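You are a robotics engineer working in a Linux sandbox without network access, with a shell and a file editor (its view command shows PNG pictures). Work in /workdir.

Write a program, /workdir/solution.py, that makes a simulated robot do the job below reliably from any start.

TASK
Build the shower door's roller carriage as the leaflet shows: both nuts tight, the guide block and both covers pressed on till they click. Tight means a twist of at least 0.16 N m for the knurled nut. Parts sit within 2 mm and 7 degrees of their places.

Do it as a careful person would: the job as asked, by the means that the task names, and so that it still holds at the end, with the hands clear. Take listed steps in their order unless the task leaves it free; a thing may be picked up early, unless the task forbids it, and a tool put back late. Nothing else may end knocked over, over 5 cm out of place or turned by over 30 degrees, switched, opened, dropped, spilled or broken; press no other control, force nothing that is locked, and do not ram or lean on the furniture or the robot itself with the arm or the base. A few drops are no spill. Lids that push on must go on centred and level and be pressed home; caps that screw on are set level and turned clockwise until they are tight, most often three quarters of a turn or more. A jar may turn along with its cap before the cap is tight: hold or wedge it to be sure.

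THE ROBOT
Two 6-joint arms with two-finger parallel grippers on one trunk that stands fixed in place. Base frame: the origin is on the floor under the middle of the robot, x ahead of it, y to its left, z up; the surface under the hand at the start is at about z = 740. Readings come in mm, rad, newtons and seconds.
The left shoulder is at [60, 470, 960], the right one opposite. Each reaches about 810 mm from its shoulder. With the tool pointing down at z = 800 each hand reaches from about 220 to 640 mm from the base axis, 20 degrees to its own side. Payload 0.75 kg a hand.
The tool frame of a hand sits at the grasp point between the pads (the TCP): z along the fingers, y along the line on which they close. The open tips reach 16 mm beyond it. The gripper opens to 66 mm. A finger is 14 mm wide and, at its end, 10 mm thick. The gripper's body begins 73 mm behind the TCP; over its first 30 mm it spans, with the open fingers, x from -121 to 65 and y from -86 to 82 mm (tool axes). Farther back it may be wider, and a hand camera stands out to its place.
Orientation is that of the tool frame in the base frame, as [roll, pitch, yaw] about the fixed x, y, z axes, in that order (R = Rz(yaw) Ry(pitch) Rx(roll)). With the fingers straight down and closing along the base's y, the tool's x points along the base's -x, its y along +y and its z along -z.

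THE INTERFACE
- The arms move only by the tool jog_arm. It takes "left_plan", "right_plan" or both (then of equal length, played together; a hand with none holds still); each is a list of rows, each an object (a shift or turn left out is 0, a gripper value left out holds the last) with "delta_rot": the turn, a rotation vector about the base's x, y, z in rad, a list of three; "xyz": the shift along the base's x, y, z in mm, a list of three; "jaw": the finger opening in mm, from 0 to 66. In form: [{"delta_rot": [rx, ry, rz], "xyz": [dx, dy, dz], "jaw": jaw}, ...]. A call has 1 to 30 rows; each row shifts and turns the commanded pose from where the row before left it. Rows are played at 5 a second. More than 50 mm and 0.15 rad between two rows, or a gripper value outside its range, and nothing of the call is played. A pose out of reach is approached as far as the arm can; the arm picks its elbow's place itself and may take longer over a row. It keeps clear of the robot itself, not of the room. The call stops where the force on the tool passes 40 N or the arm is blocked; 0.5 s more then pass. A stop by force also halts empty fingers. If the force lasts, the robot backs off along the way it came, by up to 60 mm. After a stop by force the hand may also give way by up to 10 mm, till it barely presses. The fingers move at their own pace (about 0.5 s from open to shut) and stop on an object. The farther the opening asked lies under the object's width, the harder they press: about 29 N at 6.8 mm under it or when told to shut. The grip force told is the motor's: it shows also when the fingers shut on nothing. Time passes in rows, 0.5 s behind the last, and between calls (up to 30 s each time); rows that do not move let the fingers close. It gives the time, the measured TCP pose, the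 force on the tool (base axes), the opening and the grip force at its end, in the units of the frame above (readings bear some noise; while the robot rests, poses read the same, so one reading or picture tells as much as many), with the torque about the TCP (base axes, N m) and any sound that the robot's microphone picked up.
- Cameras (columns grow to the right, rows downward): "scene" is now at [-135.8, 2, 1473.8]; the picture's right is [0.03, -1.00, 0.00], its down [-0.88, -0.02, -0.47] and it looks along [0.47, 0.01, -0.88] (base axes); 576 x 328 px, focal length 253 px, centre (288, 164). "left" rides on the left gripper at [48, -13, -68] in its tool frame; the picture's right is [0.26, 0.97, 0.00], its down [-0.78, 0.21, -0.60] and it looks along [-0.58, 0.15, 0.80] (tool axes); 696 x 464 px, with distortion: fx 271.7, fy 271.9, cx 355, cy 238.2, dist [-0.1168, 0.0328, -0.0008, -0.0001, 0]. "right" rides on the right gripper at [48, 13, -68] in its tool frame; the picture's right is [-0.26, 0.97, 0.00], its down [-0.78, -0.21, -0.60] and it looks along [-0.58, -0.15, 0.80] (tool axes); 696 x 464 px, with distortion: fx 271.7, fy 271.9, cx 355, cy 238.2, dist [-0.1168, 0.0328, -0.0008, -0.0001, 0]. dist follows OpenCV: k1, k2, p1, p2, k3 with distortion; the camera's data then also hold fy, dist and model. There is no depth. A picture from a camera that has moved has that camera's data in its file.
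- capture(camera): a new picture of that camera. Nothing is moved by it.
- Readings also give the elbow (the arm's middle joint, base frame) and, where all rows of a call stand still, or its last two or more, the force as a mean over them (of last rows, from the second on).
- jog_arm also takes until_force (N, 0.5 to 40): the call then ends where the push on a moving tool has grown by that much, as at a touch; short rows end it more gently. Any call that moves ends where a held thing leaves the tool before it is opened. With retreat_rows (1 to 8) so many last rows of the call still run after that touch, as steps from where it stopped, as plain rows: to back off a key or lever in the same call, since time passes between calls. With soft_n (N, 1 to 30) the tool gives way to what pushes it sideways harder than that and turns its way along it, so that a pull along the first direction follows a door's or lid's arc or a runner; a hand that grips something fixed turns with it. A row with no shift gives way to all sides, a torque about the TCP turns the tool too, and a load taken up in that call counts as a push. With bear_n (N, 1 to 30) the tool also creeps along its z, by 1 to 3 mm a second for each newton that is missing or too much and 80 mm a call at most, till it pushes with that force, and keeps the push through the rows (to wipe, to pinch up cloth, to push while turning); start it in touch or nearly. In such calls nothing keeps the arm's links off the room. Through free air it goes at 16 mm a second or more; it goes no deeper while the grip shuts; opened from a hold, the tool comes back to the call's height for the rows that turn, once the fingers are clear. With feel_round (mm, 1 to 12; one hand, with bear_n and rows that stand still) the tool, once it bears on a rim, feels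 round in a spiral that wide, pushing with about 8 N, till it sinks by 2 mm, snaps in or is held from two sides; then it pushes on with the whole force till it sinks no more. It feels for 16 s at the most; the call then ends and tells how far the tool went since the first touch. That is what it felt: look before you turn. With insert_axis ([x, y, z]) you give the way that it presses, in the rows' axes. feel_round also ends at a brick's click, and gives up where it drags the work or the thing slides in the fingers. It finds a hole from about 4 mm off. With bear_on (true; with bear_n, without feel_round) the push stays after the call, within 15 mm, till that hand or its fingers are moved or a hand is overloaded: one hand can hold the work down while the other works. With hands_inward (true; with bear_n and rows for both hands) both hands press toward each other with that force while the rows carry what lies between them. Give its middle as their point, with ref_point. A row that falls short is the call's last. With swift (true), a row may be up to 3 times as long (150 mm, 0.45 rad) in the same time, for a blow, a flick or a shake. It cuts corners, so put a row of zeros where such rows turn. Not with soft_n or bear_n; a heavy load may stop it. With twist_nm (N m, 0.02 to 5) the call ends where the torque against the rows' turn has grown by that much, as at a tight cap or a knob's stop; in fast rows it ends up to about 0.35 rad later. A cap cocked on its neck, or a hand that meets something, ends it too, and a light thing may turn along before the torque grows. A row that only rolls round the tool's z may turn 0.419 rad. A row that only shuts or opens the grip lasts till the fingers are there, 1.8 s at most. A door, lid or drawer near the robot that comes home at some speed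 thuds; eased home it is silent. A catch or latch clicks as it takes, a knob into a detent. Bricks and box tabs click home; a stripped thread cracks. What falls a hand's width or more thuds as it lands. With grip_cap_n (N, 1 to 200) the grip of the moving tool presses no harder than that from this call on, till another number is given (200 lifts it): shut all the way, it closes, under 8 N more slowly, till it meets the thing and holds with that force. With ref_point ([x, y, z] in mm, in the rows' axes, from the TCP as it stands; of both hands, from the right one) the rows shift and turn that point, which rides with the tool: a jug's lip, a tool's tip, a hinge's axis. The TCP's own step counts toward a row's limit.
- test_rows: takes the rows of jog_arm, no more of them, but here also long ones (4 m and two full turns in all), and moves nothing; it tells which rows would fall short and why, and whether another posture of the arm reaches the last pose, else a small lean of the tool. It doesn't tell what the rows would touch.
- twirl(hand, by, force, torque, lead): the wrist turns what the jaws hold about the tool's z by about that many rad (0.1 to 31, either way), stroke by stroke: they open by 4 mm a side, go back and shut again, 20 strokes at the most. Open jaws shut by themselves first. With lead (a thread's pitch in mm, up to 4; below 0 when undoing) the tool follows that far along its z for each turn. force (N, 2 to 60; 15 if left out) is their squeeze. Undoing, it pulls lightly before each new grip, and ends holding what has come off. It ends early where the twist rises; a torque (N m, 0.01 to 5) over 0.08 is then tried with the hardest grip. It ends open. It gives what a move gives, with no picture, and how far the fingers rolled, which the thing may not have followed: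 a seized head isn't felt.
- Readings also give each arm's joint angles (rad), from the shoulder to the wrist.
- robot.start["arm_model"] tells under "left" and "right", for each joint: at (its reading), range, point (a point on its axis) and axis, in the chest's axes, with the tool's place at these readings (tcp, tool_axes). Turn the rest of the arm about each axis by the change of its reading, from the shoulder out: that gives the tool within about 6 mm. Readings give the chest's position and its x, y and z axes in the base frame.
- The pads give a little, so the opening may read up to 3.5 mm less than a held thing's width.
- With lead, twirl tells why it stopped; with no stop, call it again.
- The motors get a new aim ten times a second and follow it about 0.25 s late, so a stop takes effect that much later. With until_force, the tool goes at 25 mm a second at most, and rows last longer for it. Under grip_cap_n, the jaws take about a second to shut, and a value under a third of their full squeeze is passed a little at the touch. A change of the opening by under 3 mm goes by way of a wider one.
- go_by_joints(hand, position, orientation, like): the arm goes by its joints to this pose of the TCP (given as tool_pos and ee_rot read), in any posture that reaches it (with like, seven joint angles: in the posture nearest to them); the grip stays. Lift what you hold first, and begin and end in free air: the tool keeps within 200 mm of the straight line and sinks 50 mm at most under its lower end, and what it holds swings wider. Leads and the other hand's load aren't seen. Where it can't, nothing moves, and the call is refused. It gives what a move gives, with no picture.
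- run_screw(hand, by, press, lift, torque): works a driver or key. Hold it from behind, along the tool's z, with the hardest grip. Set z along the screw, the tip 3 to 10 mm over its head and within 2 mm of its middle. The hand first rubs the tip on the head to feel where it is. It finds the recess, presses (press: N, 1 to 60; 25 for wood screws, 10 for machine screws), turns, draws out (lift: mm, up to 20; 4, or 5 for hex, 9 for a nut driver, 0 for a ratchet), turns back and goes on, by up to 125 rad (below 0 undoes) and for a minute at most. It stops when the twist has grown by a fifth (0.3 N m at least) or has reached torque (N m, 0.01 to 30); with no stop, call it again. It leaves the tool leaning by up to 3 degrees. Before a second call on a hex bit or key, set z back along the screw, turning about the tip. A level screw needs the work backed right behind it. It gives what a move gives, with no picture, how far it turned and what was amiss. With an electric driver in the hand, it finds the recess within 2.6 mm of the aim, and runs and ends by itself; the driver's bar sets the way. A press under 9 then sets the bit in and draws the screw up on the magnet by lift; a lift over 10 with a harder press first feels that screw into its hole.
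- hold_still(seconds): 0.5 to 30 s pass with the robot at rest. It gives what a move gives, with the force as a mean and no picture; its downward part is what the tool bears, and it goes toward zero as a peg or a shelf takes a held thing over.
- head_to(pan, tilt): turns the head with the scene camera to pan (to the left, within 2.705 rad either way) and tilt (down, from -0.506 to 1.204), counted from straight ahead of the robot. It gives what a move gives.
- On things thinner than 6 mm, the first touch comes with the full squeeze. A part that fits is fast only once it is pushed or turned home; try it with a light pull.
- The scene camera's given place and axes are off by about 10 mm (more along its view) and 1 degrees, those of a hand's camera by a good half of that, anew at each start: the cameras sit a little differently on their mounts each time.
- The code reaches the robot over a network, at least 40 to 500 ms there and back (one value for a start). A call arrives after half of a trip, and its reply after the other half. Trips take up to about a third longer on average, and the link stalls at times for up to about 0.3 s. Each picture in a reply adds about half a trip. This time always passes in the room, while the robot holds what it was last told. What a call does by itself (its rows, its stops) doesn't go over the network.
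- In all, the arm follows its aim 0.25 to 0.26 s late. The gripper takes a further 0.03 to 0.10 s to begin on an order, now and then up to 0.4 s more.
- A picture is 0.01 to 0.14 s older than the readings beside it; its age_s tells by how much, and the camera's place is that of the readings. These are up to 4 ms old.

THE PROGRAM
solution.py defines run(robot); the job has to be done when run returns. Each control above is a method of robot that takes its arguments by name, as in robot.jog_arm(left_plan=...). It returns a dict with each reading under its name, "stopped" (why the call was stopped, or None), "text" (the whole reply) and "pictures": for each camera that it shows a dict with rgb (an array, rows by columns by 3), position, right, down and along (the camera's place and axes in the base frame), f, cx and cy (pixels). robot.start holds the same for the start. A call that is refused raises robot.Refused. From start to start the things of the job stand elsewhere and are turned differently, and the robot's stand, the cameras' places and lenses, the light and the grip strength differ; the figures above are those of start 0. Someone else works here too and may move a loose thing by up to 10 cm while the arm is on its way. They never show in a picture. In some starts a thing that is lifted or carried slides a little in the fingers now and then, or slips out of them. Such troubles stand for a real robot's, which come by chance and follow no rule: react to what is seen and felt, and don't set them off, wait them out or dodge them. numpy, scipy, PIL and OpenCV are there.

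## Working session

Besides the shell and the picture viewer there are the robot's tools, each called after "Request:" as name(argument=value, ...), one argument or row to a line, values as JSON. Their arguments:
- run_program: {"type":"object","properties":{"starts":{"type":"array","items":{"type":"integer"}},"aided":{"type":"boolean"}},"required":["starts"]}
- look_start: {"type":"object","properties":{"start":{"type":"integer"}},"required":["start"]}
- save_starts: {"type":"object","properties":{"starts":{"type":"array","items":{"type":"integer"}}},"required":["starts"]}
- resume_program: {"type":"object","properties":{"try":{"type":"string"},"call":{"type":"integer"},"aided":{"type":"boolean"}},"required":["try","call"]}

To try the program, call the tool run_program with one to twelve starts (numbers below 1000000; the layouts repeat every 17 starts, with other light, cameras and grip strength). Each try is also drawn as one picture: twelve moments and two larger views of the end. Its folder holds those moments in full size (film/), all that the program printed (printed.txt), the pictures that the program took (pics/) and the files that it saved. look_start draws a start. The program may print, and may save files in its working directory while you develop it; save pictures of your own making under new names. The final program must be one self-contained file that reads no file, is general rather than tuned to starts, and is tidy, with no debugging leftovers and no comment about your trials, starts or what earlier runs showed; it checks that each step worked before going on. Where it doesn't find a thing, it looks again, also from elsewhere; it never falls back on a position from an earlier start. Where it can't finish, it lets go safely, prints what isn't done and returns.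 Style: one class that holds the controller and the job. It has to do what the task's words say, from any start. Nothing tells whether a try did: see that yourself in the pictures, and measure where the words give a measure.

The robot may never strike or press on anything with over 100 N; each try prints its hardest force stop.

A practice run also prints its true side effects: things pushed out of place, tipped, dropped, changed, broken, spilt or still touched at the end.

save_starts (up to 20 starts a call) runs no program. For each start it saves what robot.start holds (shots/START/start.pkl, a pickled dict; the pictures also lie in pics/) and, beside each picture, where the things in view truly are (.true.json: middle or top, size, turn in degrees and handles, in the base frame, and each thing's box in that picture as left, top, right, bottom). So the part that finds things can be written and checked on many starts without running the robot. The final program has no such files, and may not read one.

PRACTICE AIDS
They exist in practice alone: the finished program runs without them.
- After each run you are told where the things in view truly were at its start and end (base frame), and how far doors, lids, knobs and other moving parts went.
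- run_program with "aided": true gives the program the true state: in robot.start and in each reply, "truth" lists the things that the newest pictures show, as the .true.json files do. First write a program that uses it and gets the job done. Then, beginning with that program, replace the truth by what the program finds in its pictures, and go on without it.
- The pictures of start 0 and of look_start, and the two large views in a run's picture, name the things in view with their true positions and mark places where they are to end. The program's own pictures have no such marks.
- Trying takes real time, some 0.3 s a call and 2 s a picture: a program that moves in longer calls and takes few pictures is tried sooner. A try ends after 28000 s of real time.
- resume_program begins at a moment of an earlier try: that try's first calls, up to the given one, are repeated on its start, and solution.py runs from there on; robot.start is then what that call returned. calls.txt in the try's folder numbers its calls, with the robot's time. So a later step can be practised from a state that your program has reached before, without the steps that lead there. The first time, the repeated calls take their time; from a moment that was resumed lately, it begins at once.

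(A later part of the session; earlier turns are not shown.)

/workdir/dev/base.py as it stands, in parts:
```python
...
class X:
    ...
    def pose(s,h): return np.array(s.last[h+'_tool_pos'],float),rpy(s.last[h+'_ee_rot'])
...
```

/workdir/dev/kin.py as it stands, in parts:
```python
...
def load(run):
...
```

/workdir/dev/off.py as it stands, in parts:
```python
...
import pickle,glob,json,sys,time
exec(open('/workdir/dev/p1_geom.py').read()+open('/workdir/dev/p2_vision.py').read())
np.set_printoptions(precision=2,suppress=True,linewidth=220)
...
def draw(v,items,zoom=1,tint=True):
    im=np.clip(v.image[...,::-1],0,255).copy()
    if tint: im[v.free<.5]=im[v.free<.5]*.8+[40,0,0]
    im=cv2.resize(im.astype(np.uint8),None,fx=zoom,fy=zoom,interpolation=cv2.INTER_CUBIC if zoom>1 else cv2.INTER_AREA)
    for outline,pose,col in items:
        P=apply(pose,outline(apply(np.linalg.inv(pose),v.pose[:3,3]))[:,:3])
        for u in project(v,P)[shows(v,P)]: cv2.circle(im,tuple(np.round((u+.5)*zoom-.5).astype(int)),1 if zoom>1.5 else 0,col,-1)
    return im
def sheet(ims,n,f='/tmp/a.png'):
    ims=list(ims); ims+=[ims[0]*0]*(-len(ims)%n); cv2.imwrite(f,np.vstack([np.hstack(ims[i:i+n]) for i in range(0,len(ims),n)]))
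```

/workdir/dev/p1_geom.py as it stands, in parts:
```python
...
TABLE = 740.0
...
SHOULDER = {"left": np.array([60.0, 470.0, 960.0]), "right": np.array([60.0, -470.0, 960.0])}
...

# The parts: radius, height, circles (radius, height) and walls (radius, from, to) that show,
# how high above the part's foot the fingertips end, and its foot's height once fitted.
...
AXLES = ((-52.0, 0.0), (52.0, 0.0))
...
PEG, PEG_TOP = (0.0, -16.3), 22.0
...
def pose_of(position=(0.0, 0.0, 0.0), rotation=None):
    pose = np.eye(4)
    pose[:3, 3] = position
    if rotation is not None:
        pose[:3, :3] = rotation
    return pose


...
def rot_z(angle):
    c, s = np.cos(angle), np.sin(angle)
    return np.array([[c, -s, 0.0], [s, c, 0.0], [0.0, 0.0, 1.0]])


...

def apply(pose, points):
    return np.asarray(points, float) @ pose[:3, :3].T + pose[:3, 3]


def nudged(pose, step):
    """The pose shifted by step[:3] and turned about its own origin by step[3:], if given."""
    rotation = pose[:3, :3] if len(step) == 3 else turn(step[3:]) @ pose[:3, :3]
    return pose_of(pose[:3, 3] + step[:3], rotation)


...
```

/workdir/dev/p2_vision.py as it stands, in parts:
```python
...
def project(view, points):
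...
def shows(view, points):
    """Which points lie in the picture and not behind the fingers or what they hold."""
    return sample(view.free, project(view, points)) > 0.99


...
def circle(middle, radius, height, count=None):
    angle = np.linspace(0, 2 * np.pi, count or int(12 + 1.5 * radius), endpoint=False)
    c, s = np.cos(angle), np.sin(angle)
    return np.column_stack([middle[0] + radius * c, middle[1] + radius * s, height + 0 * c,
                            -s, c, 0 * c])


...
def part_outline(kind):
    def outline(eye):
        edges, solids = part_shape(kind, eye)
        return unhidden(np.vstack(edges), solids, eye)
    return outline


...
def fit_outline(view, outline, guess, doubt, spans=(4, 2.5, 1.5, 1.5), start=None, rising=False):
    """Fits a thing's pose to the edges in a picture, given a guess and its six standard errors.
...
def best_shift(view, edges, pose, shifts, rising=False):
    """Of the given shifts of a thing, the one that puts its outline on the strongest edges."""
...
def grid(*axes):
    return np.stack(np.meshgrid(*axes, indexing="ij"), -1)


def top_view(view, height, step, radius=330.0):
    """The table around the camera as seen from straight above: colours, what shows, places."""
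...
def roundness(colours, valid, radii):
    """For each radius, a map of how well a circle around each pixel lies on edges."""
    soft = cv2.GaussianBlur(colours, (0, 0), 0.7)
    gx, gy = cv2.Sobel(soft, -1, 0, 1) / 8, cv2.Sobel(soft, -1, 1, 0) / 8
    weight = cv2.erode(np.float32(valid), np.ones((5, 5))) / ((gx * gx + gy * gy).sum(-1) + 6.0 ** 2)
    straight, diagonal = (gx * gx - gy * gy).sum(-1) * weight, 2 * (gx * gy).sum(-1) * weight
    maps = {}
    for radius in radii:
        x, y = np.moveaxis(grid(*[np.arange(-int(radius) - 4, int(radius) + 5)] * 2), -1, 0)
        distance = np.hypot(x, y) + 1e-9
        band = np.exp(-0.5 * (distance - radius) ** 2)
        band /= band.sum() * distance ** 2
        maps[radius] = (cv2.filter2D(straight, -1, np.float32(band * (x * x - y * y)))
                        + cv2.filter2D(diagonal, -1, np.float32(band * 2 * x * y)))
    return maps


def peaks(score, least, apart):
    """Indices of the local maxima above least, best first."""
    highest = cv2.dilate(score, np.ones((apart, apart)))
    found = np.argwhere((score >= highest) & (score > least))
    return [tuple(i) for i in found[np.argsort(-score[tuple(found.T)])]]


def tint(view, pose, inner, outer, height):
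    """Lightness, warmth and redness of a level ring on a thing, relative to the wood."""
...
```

```bash
cd /workdir; cat dev/kfit.py; cat dev/fitfinger2.py; cat dev/vis.py | head -40; cat dev/mkviews.py; python3 - <<'E'
import json
for t in json.load(open('shots/0/pics/000_scene.true.json'))['things']: print(t)
E
```

```text
from pnp import *
out=pickle.load(open('ba.pkl','rb'))
def torq(h,q):
    p,R=fk(h,q); A=Rz(q[0]);B=A@Ry(q[1]);C=B@Ry(q[2]); e=B@[60,0,300]; w=e+C@[0,0,300]; g=w+R@[0,0,80]
    mom=lambda ax,o,ms:sum(m*np.cross(c-o,[0,0,-1])@ax for m,c in ms)/1000
    return np.array([0,mom(A[:,1],0,[(.8,e/2),(.9,(e+w)/2),(1,g)]),mom(A[:,1],e,[(.9,(e+w)/2),(1,g)]),mom(C[:,2],w,[(1,g)]),mom((C@Rz(q[3]))[:,1],w,[(1,g)]),0])
def model(v,x):
    p,R=fk(v.h,v.q+x[:6]+x[12:18]*v.tq); return p+R@(v.tm+x[6:9])+x[18:21],R@ex(x[9:12])@v.Rm
if __name__=='__main__':
  for runs in(['004_start11'],['004_start1','005_start1']):
    for h in('left','right'):
        V=[v for r in runs for v in out[r] if v.h==h and v.np>=4 and v.med<.35 and (r[2]=='4' or v.d['tag'] in('close','dither'))]
        for v in V: v.tq=torq(h,v.q); v.L=np.linalg.cholesky(np.linalg.inv(np.linalg.inv(v.H)*.3**2+np.diag([.3,.3,.3,.002,.002,.002])**2)).T
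        for name,sd in(('off',[.05]*6+[1]*3+[.005]*3+[1e-6]*6+[1e-3]*3),('off+flex',[.05]*6+[1]*3+[.005]*3+[.1]*6+[1e-3]*3),('all',[.05]*6+[4]*3+[.005]*3+[.1]*6+[5]*3)):
            sd=np.array(sd)
            def err(v,x): t,R=model(v,x); return np.r_[t-v.t,rv(R@v.R.T)]
            o=least_squares(lambda y:np.concatenate([v.L@err(v,y*sd) for v in V]+[y]),np.zeros(21),loss='soft_l1',f_scale=2); x=o.x*sd
            E=np.array([err(v,x) for v in V])*[1,1,1,57.3,57.3,57.3]
            print(runs[0],h,len(V),name,'cost %.0f'%o.cost,'med',np.median(abs(E),0),'\n    off',np.degrees(x[:6]),'mount',x[6:9],np.degrees(x[9:12]),'flex',np.degrees(x[12:18]),x[18:])
from vis import *
sets=[]
for s in range(17):
    d=pickle.load(open(f'../shots/{s}/start.pkl','rb'))
    for h in('left','right'): sets.append(NS(h=h,ims=[(d['pictures'][h]['rgb'].astype(np.float32),d[h+'_width'])],name=f'{s}{h}'))
for run,s in(('004_start1',1),('004_start11',11)):
    st,log=load(run); caps=[d for d in log if d['kind']=='cap']
    for k,h in enumerate(('left','right')):
        for d in caps[21*k:21*k+4]: sets[2*s+k].ims.append((cv2.imread(d['file'])[...,::-1].astype(np.float32),d['read'][h+'_width']))
def model(m,w):
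    A=m[:3];B=m[3:6];C=np.array([m[6],m[7],-45]);D=np.array([m[8],m[9],-12]); A2=A
    P=[];T=[];S=[]
    for sd in(-1,1):
        f=lambda p:(p+[0,w/2,0])*[1,sd,1]
        for a,b,n in((D,A2,14),(A,B,6),(B,C,20)):
            u=np.linspace(.12,.88,n)[:,None]; P.append(f(a)*(1-u)+f(b)*u); T.append(np.tile(f(b)-f(a),(n,1))/np.linalg.norm(b-a)); S+=[-sd]*n
    return np.vstack(P),np.vstack(T),np.array(S)
def mount(h,x):
    t,R=nominal(h); return t+x[:3],ex(x[3:])@R
# initial model from hand-picked points
pts=[(66,-1,0,275,180),(66,-1,1,273,203),(66,1,0,441,221),(66,1,1,432,240),(30,-1,0,322,191),(30,1,0,400,210),(30,1,1,392,229),(66,-1,2,163,425),(30,1,2,411,455),(66,1,3,590,318),(30,1,3,517,303),(66,-1,3,100,216)]
def res(v):
    t,R=mount('left',np.r_[v[:3],0,0,0]); Q=[[v[3],0,16],[-v[3],0,16],[v[4],0,v[5]],v[6:9]]
    return np.concatenate([proj((np.array(Q[k])+[0,w/2,0])*[1,sd,1],t,R)-(a,b) for w,sd,k,a,b in pts])
o=least_squares(res,[0,0,0,5,-20,-50,15,20,-30],loss='soft_l1'); v=o.x; print(v,o.fun)
A=np.array([v[3],0,16]);B=A*[-1,1,1];C=B+(np.array([v[4],0,v[5]])-B)*56/(16-v[5]);D=A+(v[6:9]-A)*26/(16-v[8])
m=np.array([7.8,0,20,-1.1,0,16,-23.4,6.2,14.3,14.2]); X0=pickle.load(open('finger.pkl','rb'))[1]
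g=np.stack(np.meshgrid(*[np.arange(-16,16.1,1.)]*3,indexing='ij'),-1).reshape(-1,3)
for s in sets: s.x=X0[s.name]; s.sc=0
from scipy.sparse import lil_matrix
for rng in(4,2,2):
    obs=[]
    for i,s in enumerate(sets):
        for img,w in s.ims:
            P,T,S=model(m,w); uv,n=normals(P,T,*mount(s.h,s.x)); n=n*S[:,None]
            off,stg=edges(img,uv,n,rng,1); ok=inside(uv)&(stg>8)
            obs.append((i,w,ok,uv+n*off[:,None],n))
    def res(v):
        r=[]
        for i,w,ok,u,n in obs:
            r.append(((proj(model(v[:10],w)[0],*mount(sets[i].h,v[10+6*i:16+6*i]))-u)*n).sum(1)[ok])
        X=v[10:].reshape(-1,6)
        return np.concatenate(r+[(X/[5,5,5,.01,.01,.01]).ravel()*.3])
    sp=lil_matrix((sum(o[2].sum() for o in obs)+6*len(sets),10+6*len(sets))); k=0
    for i,w,ok,u,n in obs: sp[k:k+ok.sum(),:10]=1; sp[k:k+ok.sum(),10+6*i:16+6*i]=1; k+=ok.sum()
    for j in range(6*len(sets)): sp[k+j,10+j]=1
    o=least_squares(res,np.r_[m,np.concatenate([s.x for s in sets])],loss='soft_l1',f_scale=.5,jac_sparsity=sp,x_scale='jac',max_nfev=25)
    m=o.x[:10]
    for i,s in enumerate(sets): s.x=o.x[10+6*i:16+6*i]
    print(rng,m,np.median(abs(o.fun[:k])),np.percentile(abs(o.fun[:k]),95),k)
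X=np.array([s.x for s in sets]); X[:,3:]*=57.3
for i in (0,1,2,3,22,23): print(sets[i].name,X[i],sets[i].sc)
print(X[0::2].mean(0),X[1::2].mean(0),X.std(0),min(s.sc for s in sets))
ims=[]
for i in(22,23,12,27):
    s=sets[i]; img,w=s.ims[-1]; im=((img[...,::-1]/255)**.6*255).astype(np.uint8).copy()
    for u in proj(model(m,w)[0],*mount(s.h,s.x)): cv2.circle(im,tuple(np.round(u).astype(int)),1,(0,0,255),-1)
    ims.append(im[100:])
cv2.imwrite('/tmp/a.png',np.vstack([np.hstack(ims[:2]),np.hstack(ims[2:])]))
pickle.dump((m,{s.name:s.x for s in sets}),open('finger.pkl','wb'))
from kin import *
from types import SimpleNamespace as NS
from scipy.optimize import least_squares
F=np.array([271.7,271.9]); C0=np.array([355.0,238.2]); DIST=[-0.1168,0.0328,-0.0008,-0.0001,0]
def nominal(h):
    return np.array([47.5,12.5*SG[h],-68.]), Rot.from_euler('ZYX',[90+14.85*SG[h],0,-36.65],degrees=True).as_matrix()
def proj(P,t,R):
    c=(np.asarray(P,float)-t)@R; z=np.maximum(c[...,2],1.); x=c[...,0]/z; y=c[...,1]/z; r=x*x+y*y
    k1,k2,p1,p2,k3=DIST; g=1+r*(k1+r*(k2+r*k3))
    return np.stack([(x*g+2*p1*x*y+p2*(r+2*x*x))*F[0]+C0[0],(y*g+p1*(r+2*y*y)+2*p2*x*y)*F[1]+C0[1]],-1)
def rays(uv,R):
    K=np.array([[F[0],0,C0[0]],[0,F[1],C0[1]],[0,0,1]])
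    n=cv2.undistortPointsIter(np.array(uv,float).reshape(-1,1,2),K,np.array(DIST),None,None,(3,30,1e-9)).reshape(-1,2)
    return np.column_stack([n,np.ones(len(n))])@R.T
def sample(img,uv):
    uv=np.asarray(uv,np.float32); sh=uv.shape[:-1]; m=uv.reshape(-1,sh[-1],2) if len(sh)>1 else uv[None]
    return cv2.remap(img,m[...,0],m[...,1],cv2.INTER_LINEAR,borderMode=cv2.BORDER_REPLICATE).reshape(*sh,*img.shape[2:])
def inside(uv,m=3): return (uv[...,0]>m)&(uv[...,0]<695-m)&(uv[...,1]>m)&(uv[...,1]<463-m)
def normals(P,T,t,R):
    uv=proj(P,t,R); d=proj(P+T*.05,t,R)-uv; d/=np.linalg.norm(d,axis=-1,keepdims=True)+1e-12
    return uv,np.stack([d[...,1],-d[...,0]],-1)
def edges(img,uv,n,rng,sign=None):
    s=np.arange(-rng-.5,rng+.51,.5); tg=np.stack([-n[:,1],n[:,0]],-1)
    pr=sum(sample(img,uv[:,None]+n[:,None]*s[None,:,None]+k*tg[:,None]) for k in(-1,0,1))/3
    g=pr[:,2:]-pr[:,:-2]; s=s[1:-1]
    g=np.linalg.norm(g,axis=-1) if sign is None else g.mean(-1)*np.reshape(sign,(-1,1))
    i=np.argmax(g*(1-.3*(s/rng)**2),1); k=np.arange(len(i)); j=np.clip(i,1,len(s)-2)
    a,b,c=g[k,j-1],g[k,j],g[k,j+1]
    off=s[j]+.5*np.clip(.5*(a-c)/np.minimum(a-2*b+c,-1e-6),-1,1)
    return off,np.where(i==j,b,0)
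FING=np.array([[14.17,14.19,-12],[8.98,.3,16.44],[-.97,-.07,15.56],[-23.33,6.17,-45]])
def finger_mask(t,R,w):
    m=np.zeros((464,696),np.uint8)
    wedge=np.array([[10,-1,17],[-2,-1,17],[16,15,-12],[19,22,-24],[-28,5,-55],[-38,8,-72],[20,25,-60],[25,3,-40],[15,2,-60]])
    knuckle=np.array([[18,18,-19],[21,32,-23],[22,40,-32],[20,42,-48],[-10,45,-75],[-30,8,-72],[22,5,-30],[15,5,-60]])
    for sd in(-1,1):
        for b in(wedge,knuckle):
            Q=(b+[0,w/2,0])*[1,sd,1]; u=np.linspace(0,1,6)[:,None,None,None]
            uv=proj((Q[:,None]*u+Q[None]*(1-u)).reshape(-1,3),t,R)
            cv2.fillConvexPoly(m,cv2.convexHull(np.clip(uv,-2000,2000).astype(np.int32)),1)
from off import *
V=[]
for s in range(17):
    d=pickle.load(open(f'../shots/{s}/start.pkl','rb'))
    th={}
    for c in('scene','left','right'):
        for t in json.load(open(f'../shots/{s}/pics/000_{c}.true.json'))['things']: th[tuple(t['centre'])]=t
    th=list(th.values()); tr=[t for t in th if 'plate' in t['name']][0]
    for h in HANDS:
        v=oldview(d['pictures'][h]['rgb'],pose_of(d[h+'_tool_pos'],kin.rpy(d[h+'_ee_rot'])),omount(s,h),66)
        p,sc=find_plate(v)
        if p is None: continue
        f=fit_outline(v,plate_outline(peg=False),p,[10,10,10,.06,.06,.1],spans=(8,6,4,2.5,1.5,1.5))
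        if f.match<.6: continue
        y=np.radians(tr['yaw']); y+=np.pi*(abs(wrap(heading(f.pose[:,0])-y))>1.5)
        v.pose=pose_of((*tr['centre'][:2],740),rot_z(y))@np.linalg.inv(f.pose)@v.pose
        v.things=[(t['name'].split()[-1],np.array(t['centre'][:2]),t['yaw']) for t in th]; v.name=f'{s}{h}'; v.image=v.image.astype(np.float16); v.free=v.free.astype(np.float16); V.append(v)
out=pickle.load(open('ba.pkl','rb'))
for run in out:
    st,_=kin.load(run)
    for o in out[run]:
        if o.np>=4 and o.med<.35 and (o.d['n']%4==0 and run[2]=='4' or o.d.get('tag')=='close' and o.d['n']<312):
            m=pose_of(o.tm,o.Rm); v=oldview(cv2.imread(o.d['file'])[...,::-1],pose_of(o.t,o.R)@np.linalg.inv(m),m,o.d['read'][o.h+'_width'])
            v.things=[(t['name'].split()[-1],np.array(t['centre'][:2]),t['yaw']) for t in st['truth']]; v.name=f'{run}:{o.d["n"]}'; v.image=v.image.astype(np.float16); v.free=v.free.astype(np.float16); V.append(v)
pickle.dump(V,open('views.pkl','wb')); print(len(V))
{'name': 'carriage plate', 'centre': [364.0, -115.0, 768.0], 'size': [170.0, 58.0, 56.0], 'yaw': 159.0, 'tilt': 0, 'foot_top_z': [740.0, 796.0], 'box': [314, 113, 346, 158]}
{'name': 'spacer ring', 'centre': [535.0, -78.0, 745.0], 'size': [19.0, 19.0, 10.0], 'yaw': 0.0, 'tilt': 0, 'foot_top_z': [740.0, 750.0]}
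{'name': 'ball bearing', 'centre': [339.0, 60.0, 747.0], 'size': [29.0, 29.0, 14.0], 'yaw': 34.0, 'tilt': 0, 'foot_top_z': [740.0, 754.0], 'box': [274, 135, 283, 144]}
{'name': 'grooved wheel', 'centre': [456.0, 8.0, 749.0], 'size': [56.0, 55.0, 18.0], 'yaw': 159.0, 'tilt': 0, 'foot_top_z': [740.0, 758.0], 'box': [287, 104, 303, 120]}
{'name': 'spacer ring', 'centre': [489.0, -223.0, 745.0], 'size': [19.0, 19.0, 10.0], 'yaw': 118.0, 'tilt': 0, 'foot_top_z': [740.0, 750.0]}
{'name': 'ball bearing', 'centre': [504.0, -126.0, 747.0], 'size': [29.0, 29.0, 14.0], 'yaw': -66.0, 'tilt': 0, 'foot_top_z': [740.0, 754.0], 'box': [328, 98, 336, 107]}
{'name': 'grooved wheel', 'centre': [379.0, -244.0, 749.0], 'size': [56.0, 55.0, 18.0], 'yaw': 125.0, 'tilt': 0, 'foot_top_z': [740.0, 758.0], 'box': [360, 123, 378, 139]}
{'name': 'knurled nut', 'centre': [473.0, 81.0, 747.0], 'size': [27.0, 27.0, 14.0], 'yaw': -146.0, 'tilt': 0, 'foot_top_z': [740.0, 754.0], 'box': [271, 104, 279, 112]}
{'name': 'axle cover', 'centre': [463.0, 230.0, 750.0], 'size': [35.0, 35.0, 21.0], 'yaw': -49.0, 'tilt': 0, 'foot_top_z': [740.0, 761.0], 'box': [228, 104, 239, 115]}
{'name': 'knurled nut', 'centre': [449.0, -333.0, 747.0], 'size': [27.0, 27.0, 14.0], 'yaw': -120.0, 'tilt': 0, 'foot_top_z': [740.0, 754.0], 'box': [388, 111, 397, 119]}
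{'name': 'axle cover', 'centre': [476.0, 139.0, 750.0], 'size': [35.0, 35.0, 21.0], 'yaw': 166.0, 'tilt': 0, 'foot_top_z': [740.0, 761.0], 'box': [254, 101, 264, 112]}
{'name': 'guide block', 'centre': [359.0, -394.0, 753.0], 'size': [22.0, 22.0, 26.0], 'yaw': -46.0, 'tilt': 0, 'foot_top_z': [740.0, 766.0], 'box': [410, 131, 421, 142]}
```

View /workdir/start0/pics/000_left.png

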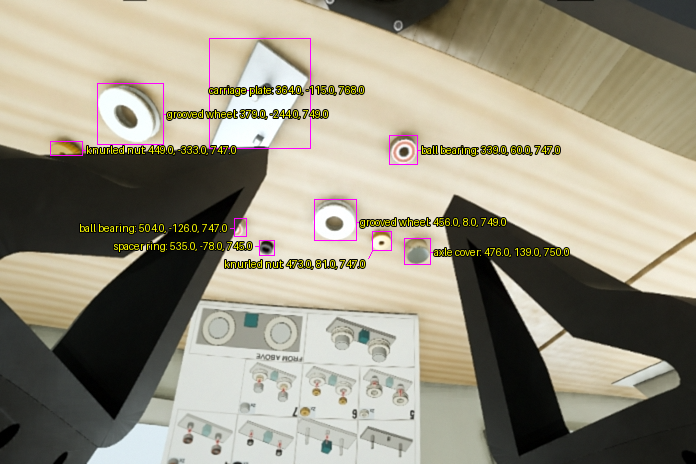

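View /workdir/start0/pics/000_scene.png

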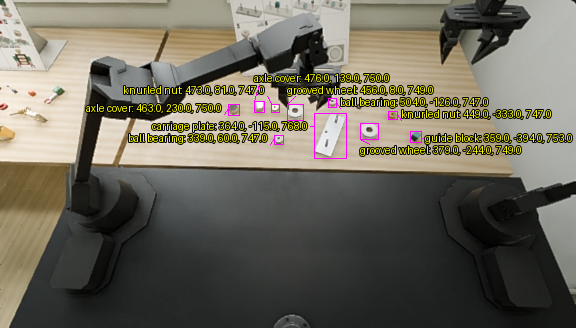

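```bash
cd /workdir/dev; export OMP_NUM_THREADS=1 OPENBLAS_NUM_THREADS=1
cat >> p2_vision.py <<'E'


def looks_like(view, kind, pose):
    """Whether the colours on the top of a thing at this pose are those of this kind of part."""
    part = PARTS[kind]
    light, warm, red = tint(view, pose, *part.band, part.height)
    core_light, core_warm, core_red = tint(view, pose, *part.core, part.height)
    return {"block": warm < -0.45 and red < -0.3,
            "ring": light < -0.35 and warm < 0.2 and red > -0.3,
            "bearing": red > core_red + 0.06 and core_light > -0.6,
            "wheel": light > 0.05 and warm < -0.15 and core_light < light - 0.25,
            "nut": core_light < min(-0.4, light - 0.35) and core_warm > 0.1,
            "cover": warm < -0.12 and red > -0.3 and abs(core_light - light) < 0.25}[kind]


def on_wood(view, pose, radius):
    light, warm, red = tint(view, pose, radius + 10.0, radius + 20.0, 0.0)
    return abs(light) < 0.45 and abs(warm) < 0.23 and abs(red) < 0.15


def fit_part(view, kind, guess, reach, sink=1.0):
    """Fits an upright part that stands up to reach from the guess."""
    outline = part_outline(kind)
    steps = np.arange(-reach, reach + 0.1, 0.8)
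    shifts = grid(steps, steps, [0.0]).reshape(-1, 3)
    edges = outline(apply(np.linalg.inv(guess), view.pose[:3, 3]))
    guess = nudged(guess, best_shift(view, edges, guess, shifts))
    doubt = (3.0, 3.0, sink, 0.002, 0.002, 0.15 if kind == "block" else 0.002)
    return fit_outline(view, outline, guess, doubt, spans=(2.5, 2, 1.5, 1.5))


def find_parts(view):
    """The loose parts in a picture, best first, each as a fit with its kind."""
    level = 14.0
    colours, valid, places = top_view(view, level, 1.0)
    maps = roundness(colours, valid, {part.circles[0][0] for part in PARTS.values() if part.circles})
    relative = np.log((colours + 6.0) / (view.wood + 6.0))
    teal = np.float32(valid & (relative[..., 0] - relative[..., 1] < -0.3))
    eye, found = view.pose[:3, 3], []
    for kind, part in PARTS.items():
        score = maps[part.circles[0][0]] if part.circles else cv2.GaussianBlur(teal, (0, 0), 8.0)
        for index in peaks(score, 0.2, 21)[:8]:
            top = eye + (places[index] - eye) * (eye[2] - TABLE - part.height) / (eye[2] - TABLE - level)
            yaws, reach = ([0.0], 3.2) if part.circles else (np.arange(6) * np.pi / 12, 12.0)
            fit = max((fit_part(view, kind, pose_of((*top[:2], TABLE), rot_z(yaw)), reach) for yaw in yaws),
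                      key=lambda fit: fit.match)
            if (fit.seen > 0.7 and fit.match > 0.55 and looks_like(view, kind, fit.pose)
                    and on_wood(view, fit.pose, part.radius)):
                fit.kind = kind
                found.append(fit)
    found.sort(key=lambda fit: -fit.match - 0.02 * PARTS[fit.kind].radius)
    return [fit for i, fit in enumerate(found)
            if all(distance(fit.pose, better.pose) > 22.0 for better in found[:i])]
E
python3 - <<'E'
import re
s=open('p1_geom.py').read()
a=s.index('# The parts: radius'); b=s.index('STEPS =')
s=s[:a]+'''# The parts: radius and height; how high above its foot the fingertips end; its foot's height
# once fitted; two rings (radii) on its top whose colours tell it from the others; and the
# circles (radius, height) and walls (radius, from, to) that show as edges.
PARTS = {
    "block": SimpleNamespace(
        radius=11.0, height=26.0, tips=12.0, seat=10.0, band=(1.0, 8.0), core=(0.0, 3.0),
        circles=[], walls=[]),
    "ring": SimpleNamespace(
        radius=9.6, height=10.0, tips=1.8, seat=10.0, band=(6.7, 8.6), core=(0.0, 4.0),
        circles=[(9.7, 10.0), (5.5, 10.0), (9.7, 0.0)], walls=[(9.7, 0.0, 10.0)]),
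    "bearing": SimpleNamespace(
        radius=14.5, height=14.0, tips=3.0, seat=20.0, band=(10.2, 11.2), core=(6.8, 8.0),
        circles=[(14.35, 14.0), (12.25, 14.0), (9.05, 14.0), (5.67, 14.0)], walls=[(14.5, 0.0, 14.0)]),
    "wheel": SimpleNamespace(
        radius=27.8, height=18.0, tips=2.0, seat=20.0, band=(14.0, 25.0), core=(0.0, 10.0),
        circles=[(27.8, 18.0), (12.0, 18.0)], walls=[]),
    "nut": SimpleNamespace(
        radius=13.5, height=14.0, tips=6.0, seat=34.0, band=(6.0, 12.0), core=(0.0, 2.5),
        circles=[(13.5, 14.0), (4.03, 14.0)], walls=[(13.5, 4.0, 14.0)]),
    "cover": SimpleNamespace(
        radius=17.5, height=21.0, tips=7.0, seat=38.5, band=(2.0, 14.0), core=(0.0, 3.0),
        circles=[(16.35, 20.0)], walls=[(17.5, 0.0, 19.0)]),
}
'''+s[b:]
s=s.replace('''def apply(pose, points):''','''def distance(pose, other):
    """How far two poses lie apart on the table."""
    return np.linalg.norm(pose[:2, 3] - other[:2, 3])


def apply(pose, points):''')
open('p1_geom.py','w').write(s)
s=open('p2_vision.py').read()
s=s.replace('''        distance = np.hypot(x, y) + 1e-9
        band = np.exp(-0.5 * (distance - radius) ** 2)
        band /= band.sum() * distance ** 2''','''        out = np.hypot(x, y) + 1e-9
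        band = np.exp(-0.5 * (out - radius) ** 2)
        band /= band.sum() * out ** 2''')
open('p2_vision.py','w').write(s)
E
cat > t6.py <<'E'
from off import *
V=pickle.load(open('views.pkl','rb')); st={}; T=0
for v in V:
    v.image=v.image.astype(np.float32); v.free=v.free.astype(np.float32)
    t=time.time(); F=find_parts(v); T+=time.time()-t
    for k,c,yaw in v.things:
        if k not in PARTS: continue
        p=pose_of((*c,740)); 
        if distance(p,v.pose)>300 or not shows(v,apply(p,circle((0,0),PARTS[k].radius+2,PARTS[k].height)[:,:3])).all(): continue
        ok=any(f.kind==k and distance(f.pose,p)<20 for f in F); st.setdefault(k,[]).append(ok)
        if not ok: print('miss',v.name,k,c,'%.0f'%distance(p,v.pose),'h %.0f'%(v.pose[2,3]-740))
    for f in F:
        d,k=min((np.linalg.norm(c-f.pose[:2,3]),k) for k,c,_ in v.things)
        if d>20 or k!=f.kind: print('FALSE',v.name,f.kind,f.pose[:2,3],'%.2f'%f.match,k,'%.0f'%d)
    v.image=v.free=None
print({k:(sum(a),len(a)) for k,a in st.items()},T/len(V))
E
python3 t6.py; python3 - <<'E'
import pickle
d=pickle.load(open('/workdir/shots/0/start.pkl','rb')); print({k:v for k,v in d['pictures']['left'].items() if k!='rgb'}, d['left_tool_pos'], d['left_ee_rot'], d['left_joint angles']); print(d['arm_model']['left'] if 0 else [j['range'] for j in d['arm_model']['left']['joints']] if 'joints' in d['arm_model']['left'] else d['arm_model']['left'])
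E
```

```text
miss 5left ring [572. 100.] 248 h 352
FALSE 6right nut [442.43 239.48] 0.76 bearing 1
FALSE 6right nut [376.58 285.41] 0.67 bearing 1
miss 7left ring [342. 200.] 24 h 310
miss 7right cover [344. -84.] 46 h 321
miss 7right nut [535. -25.] 240 h 321
miss 12left bearing [429.  83.] 187 h 428
miss 12right bearing [429.  83.] 226 h 422
miss 12right wheel [ 326. -227.] 132 h 422
miss 13left bearing [523. 145.] 235 h 383
FALSE 13left nut [519.55 143.39] 0.90 bearing 4
miss 14left bearing [340. 212.] 132 h 355
miss 14left cover [327. 116.] 36 h 355
FALSE 14left nut [340.74 204.08] 0.66 bearing 8
miss 16left cover [464. -44.] 255 h 426
miss 004_start11:20 cover [316. -71.] 125 h 194
miss 004_start11:28 cover [352. 213.] 29 h 209
miss 004_start11:40 nut [469. 151.] 222 h 191
miss 005_start1:301 cover [267. 123.] 43 h 129
{'ring': (48, 50), 'bearing': (42, 46), 'wheel': (33, 34), 'nut': (49, 51), 'cover': (41, 47), 'block': (16, 16)} 1.4311231660842896
{'position': array([ 242.5,  -23.8, 1050.6]), 'right': array([-0.2553,  0.9667,  0.0161]), 'down': array([0.7795, 0.1959, 0.5949]), 'along': array([ 0.572 ,  0.1645, -0.8036]), 'f': 271.7, 'cx': 355.0, 'cy': 238.2, 'fy': 271.9, 'dist': array([-1.168e-01,  3.280e-02, -8.000e-04, -1.000e-04,  0.000e+00]), 'model': 'radial', 'age_s': 0.125} [289.4, -9.3, 983.4] [3.128, -0.007, 3.141] [1.124, 0.684, 0.0, 0.792, 0.002, 1.681, 1.124]
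{'at': [1.12417, 0.68399, 0.0, 0.79308, 0.00105, 1.67988, 1.12312], 'range': [[-3.05433, 3.05433], [-1.81514, 1.22173], [0.0, 0.0], [0.03491, 3.10669], [-3.05433, 3.05433], [-1.8326, 2.19911], [-3.05433, 3.05433]], 'point': [[60.0, 470.0, -48.0], [60.0, 470.0, 0.0], [60.0, 470.0, 0.0], [161.8, 257.4, 194.9], [247.8, 77.8, 213.6], [290.8, -12.0, 222.9], [290.0, -10.6, 118.2]], 'axis': [[0.0, 0.0, -1.0], [0.9019, 0.4319, 0.0], [0.0, 0.0, 0.0], [0.9019, 0.4319, 0.0], [-0.4301, 0.898, -0.0934], [0.9019, 0.4319, -0.001], [0.0076, -0.0136, 0.9999]], 'slides': [False, False, False, False, False, False, False], 'tcp': [289.4, -9.3, 23.2], 'tool_axes': [[-1.0, 0.0002, 0.0068], [0.0003, 0.9999, 0.0136], [-0.0068, 0.0136, -0.9999]]}
```

```bash
cd /workdir/dev; export OMP_NUM_THREADS=1 OPENBLAS_NUM_THREADS=1
cat > t7.py <<'E'
from off import *
V={v.name:v for v in pickle.load(open('views.pkl','rb'))}; ims=[]
for n,k,c in [('5left','ring',(572,100)),('6right','bearing',(442,239)),('6right','bearing',(376,285)),('7left','ring',(342,200)),('7right','cover',(344,-84)),('7right','nut',(535,-25)),('12left','bearing',(429,83)),('12right','wheel',(326,-227)),('13left','bearing',(520,143)),('14left','bearing',(340,206)),('14left','cover',(327,116)),('16left','cover',(464,-44)),('004_start11:20','cover',(316,-71)),('004_start11:28','cover',(352,213)),('004_start11:40','nut',(469,151)),('005_start1:301','cover',(267,123))]:
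    v=V[n]; v.image=v.image.astype(np.float32); v.free=v.free.astype(np.float32); P=PARTS[k]
    f=fit_part(v,k,pose_of((*c,740)),9.6)
    colours, valid, places = top_view(v, 14., 1.0); m=roundness(colours,valid,[P.circles[0][0]])[P.circles[0][0]]
    print(n,k,'seen %.2f m %.2f'%(f.seen,f.match),tint(v,f.pose,*P.band,P.height),tint(v,f.pose,*P.core,P.height),tint(v,f.pose,P.radius+10,P.radius+20,0),'round %.2f'%m[np.linalg.norm(places[...,:2]-f.pose[:2,3],axis=-1)<9].max())
    u=project(v,apply(f.pose,[0,0,7])); s=(P.radius+14)*272/np.linalg.norm(v.pose[:3,3]-f.pose[:3,3])
    im=draw(v,[],2); ims.append(cv2.resize(cv2.getRectSubPix(im,(int(4*s),int(4*s)),tuple(2*u)),(130,130)))
sheet(ims,8)
E
python3 t7.py
```

```text
5left ring seen 1.00 m 0.61 [-0.55 -0.16 -0.06] [-1.7   0.09  0.03] [ 0.14 -0.1  -0.03] round 0.86
6right bearing seen 1.00 m 0.58 [-0.26  0.45  0.37] [-0.21  0.04  0.11] [ 0.11 -0.06 -0.02] round 0.71
6right bearing seen 1.00 m 0.63 [-0.27  0.55  0.4 ] [-0.12 -0.05  0.06] [ 0.13 -0.07 -0.02] round 0.67
7left ring seen 1.00 m 0.97 [-0.29 -0.24 -0.09] [-0.23 -0.05 -0.02] [ 0.13 -0.14 -0.04] round 0.88
7right cover seen 1.00 m 0.54 [-0.85 -0.26 -0.12] [-1.05 -0.27 -0.12] [ 0.15 -0.13 -0.04] round 0.83
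7right nut seen 1.00 m 0.53 [-0.06  0.23  0.03] [ 0.12  0.05 -0.04] [ 0.17 -0.14 -0.05] round 0.54
12left bearing seen 1.00 m 0.66 [-0.26 -0.04  0.02] [ 0.01 -0.13 -0.  ] [ 0.1  -0.08 -0.02] round 0.77
12right wheel seen 1.00 m 0.37 [ 0.29 -0.3  -0.11] [-0.61  0.13  0.04] [-0.   -0.01 -0.01] round 0.56
13left bearing seen 1.00 m 0.59 [-0.36  0.08  0.04] [-0.12 -0.03  0.04] [ 0.1  -0.08 -0.03] round 0.56
14left bearing seen 1.00 m 0.86 [-0.17  0.33  0.33] [ 0.23 -0.16 -0.01] [ 0.08 -0.05 -0.01] round 0.71
14left cover seen 1.00 m 0.54 [-0.24 -0.27 -0.12] [-0.2  -0.27 -0.12] [ 0.11 -0.09 -0.03] round 0.75
16left cover seen 1.00 m 0.54 [-0.35 -0.25 -0.13] [-0.46 -0.26 -0.15] [ 0.1  -0.03 -0.01] round 0.67
004_start11:20 cover seen 1.00 m 0.81 [-0.19 -0.41 -0.18] [-0.6  -0.41 -0.19] [-0.01 -0.01 -0.  ] round 0.67
004_start11:28 cover seen 1.00 m 0.83 [-1.21 -0.27 -0.11] [-1.54 -0.25 -0.1 ] [-0.04 -0.02 -0.  ] round 0.76
004_start11:40 nut seen 1.00 m 0.95 [ 0.5  -0.38 -0.13] [-1.05  0.58  0.13] [ 0.23 -0.28 -0.08] round 0.90
005_start1:301 cover seen 1.00 m 0.85 [-0.09 -0.4  -0.15] [ 0.32 -0.41 -0.15] [-0.12  0.02  0.01] round 0.56
```

View /tmp/a.png

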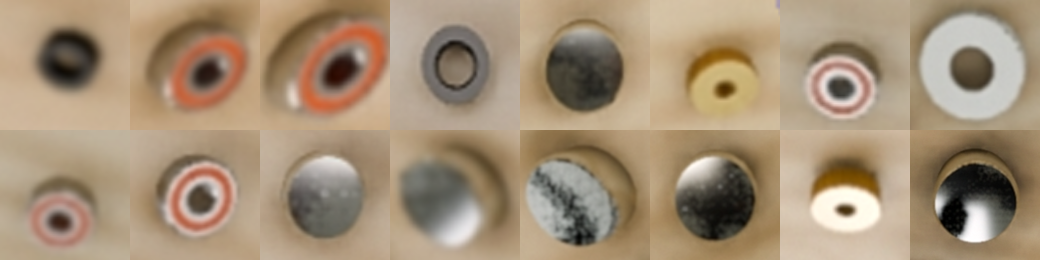

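```bash
cd /workdir/dev; export OMP_NUM_THREADS=1 OPENBLAS_NUM_THREADS=1
python3 - <<'E'
s=open('p2_vision.py').read()
a=s.index('    return {"block": warm'); b=s.index('def on_wood')
s=s[:a]+'''    if kind == "nut":
        return (core_light < min(-0.4, light - 0.35) and core_warm > 0.1
                and not looks_like(view, "bearing", pose))
    return {"block": warm < -0.45 and red < -0.3,
            "ring": light < -0.15 and warm < 0.2 and red > -0.3,
            "bearing": red > core_red + 0.09 and core_light > -0.6,
            "wheel": light > 0.05 and warm < -0.15 and core_light < light - 0.25,
            "cover": max(warm, core_warm) < -0.12 and red > -0.3}[kind]


'''+s[b:]
s=s.replace('fit.match > 0.55 and looks_like','fit.match > 0.5 and looks_like').replace('abs(warm) < 0.23','abs(warm) < 0.25')
open('p2_vision.py','w').write(s)
E
python3 t6.py
cat > t8.py <<'E'
from off import *
for s in range(17):
    th={}
    for c in('scene','left','right'):
        for t in json.load(open(f'../shots/{s}/pics/000_{c}.true.json'))['things']: th[tuple(t['centre'])]=t
    th=list(th.values()); tr=[t for t in th if 'plate' in t['name']][0]; P=pose_of((*tr['centre'][:2],740),rot_z(np.radians(tr['yaw'])))
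    r=lambda h,p:np.linalg.norm(np.array(p[:2])-SHOULDER[h][:2])
    ax=[apply(P,(*a,0)) for a in AXLES+(PEG,)]
    o=' '.join('%s%d/%d'%(t['name'].split()[-1][:2],r('left',t['centre']),r('right',t['centre'])) for t in sorted(th,key=lambda t:t['name'].split()[-1]) if t is not tr)
    print(s,'AX',' '.join('%d/%d'%(r('left',a),r('right',a)) for a in ax),'|',o)
E
python3 t8.py
```

```text
miss 5left ring [572. 100.] 248 h 352
FALSE 7left block [664.76 119.59] 0.76 leaflet 117
miss 7right cover [344. -84.] 46 h 321
miss 7right nut [535. -25.] 240 h 321
miss 12left bearing [429.  83.] 187 h 428
miss 12right bearing [429.  83.] 226 h 422
miss 12right wheel [ 326. -227.] 132 h 422
miss 13left bearing [523. 145.] 235 h 383
miss 14left bearing [340. 212.] 132 h 355
FALSE 14right cover [ 589.35 -176.14] 0.56 block 122
miss 16right bearing [ 398. -189.] 204 h 415
FALSE 004_start11:16 nut [445.19 143.29] 0.53 nut 25
miss 004_start11:40 nut [469. 151.] 222 h 191
FALSE 004_start1:36 cover [667.31 128.15] 0.54 leaflet 80
FALSE 004_start1:36 block [615.69 -44.2 ] 0.52 leaflet 127
FALSE 004_start1:44 cover [657.1  124.75] 0.52 leaflet 81
{'ring': (49, 50), 'bearing': (41, 46), 'wheel': (33, 34), 'nut': (49, 51), 'cover': (46, 47), 'block': (16, 16)} 1.791129574775696
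0 AX 699/487 621/452 648/482 | be495/598 be743/561 bl914/308 co469/807 co531/737 nu567/688 nu892/412 ri725/615 ri815/495 wh608/620 wh782/390
1 AX 450/660 532/566 480/605 | be325/804 be670/376 bl771/355 co404/628 co524/761 le760/824 nu622/476 nu474/731 ri411/734 ri708/525 wh397/859 wh628/591
2 AX 597/502 641/578 632/528 | be606/761 be525/577 bl703/319 co720/515 co847/560 le827/796 nu722/634 nu507/680 ri497/506 ri872/364 wh445/779 wh769/456
3 AX 536/507 446/604 499/561 | be411/782 be817/511 bl693/598 co449/712 co730/448 le863/699 nu654/491 nu357/771 ri633/451 ri713/312 wh609/659 wh880/451
4 AX 418/628 511/535 457/574 | be349/774 be558/725 bl544/450 co497/710 co727/325 le767/784 nu368/700 ri618/639 ri715/494 wh546/605 wh730/568
5 AX 526/716 604/637 553/665 | be414/726 be659/544 bl836/668 co413/839 co716/634 nu859/486 nu454/668 ri428/923 ri631/766 wh608/854 wh829/547
6 AX 457/638 361/718 415/687 | be365/819 be445/806 bl617/462 co543/892 co661/659 nu822/503 nu672/571 ri520/789 ri590/535 wh275/902 wh581/437
7 AX 580/727 492/684 527/719 | be577/630 be898/335 bl734/459 co622/479 co478/552 le802/824 nu853/357 nu686/650 ri390/726 ri774/393 wh448/761 wh748/297
8 AX 603/727 522/670 551/711 | be645/537 be884/518 bl757/636 co679/835 co388/724 nu673/590 nu535/548 ri601/846 ri596/587 wh524/797 wh759/476
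9 AX 558/509 597/581 591/532 | be407/715 be784/347 bl770/544 co527/775 co636/648 le863/801 nu800/583 nu646/885 ri536/913 ri574/819 wh438/619 wh674/448
10 AX 438/583 531/485 477/529 | be372/805 be689/485 bl636/405 co618/601 co792/478 le782/756 nu681/566 nu560/588 ri631/509 wh444/863 wh466/679
11 AX 537/612 621/526 569/559 | be621/734 be443/636 bl620/653 co388/742 co598/474 le869/770 nu518/743 nu763/648 ri681/577 ri468/693 wh524/817 wh750/478
12 AX 578/490 474/545 524/529 | be501/866 be534/664 bl869/390 co452/678 co692/518 nu614/548 nu321/787 ri597/612 ri809/333 wh664/666 wh746/360
13 AX 606/634 563/555 568/604 | be519/674 be565/769 bl964/483 co731/584 co689/428 nu837/418 nu799/513 ri683/550 ri798/460 wh534/870 wh922/588
14 AX 624/489 598/421 593/466 | be380/737 be469/702 bl740/523 co443/643 co597/697 le801/736 nu742/388 nu412/789 ri348/664 ri494/534 wh685/563 wh894/406
15 AX 508/667 580/574 531/613 | be326/941 be445/603 bl569/466 co609/687 co669/713 nu842/430 nu587/759 ri656/452 wh677/606 wh751/528
16 AX 561/545 465/626 519/595 | be464/774 be740/439 bl726/582 co434/577 co653/587 nu686/367 nu550/859 ri339/674 ri749/372 wh611/664 wh648/469
```

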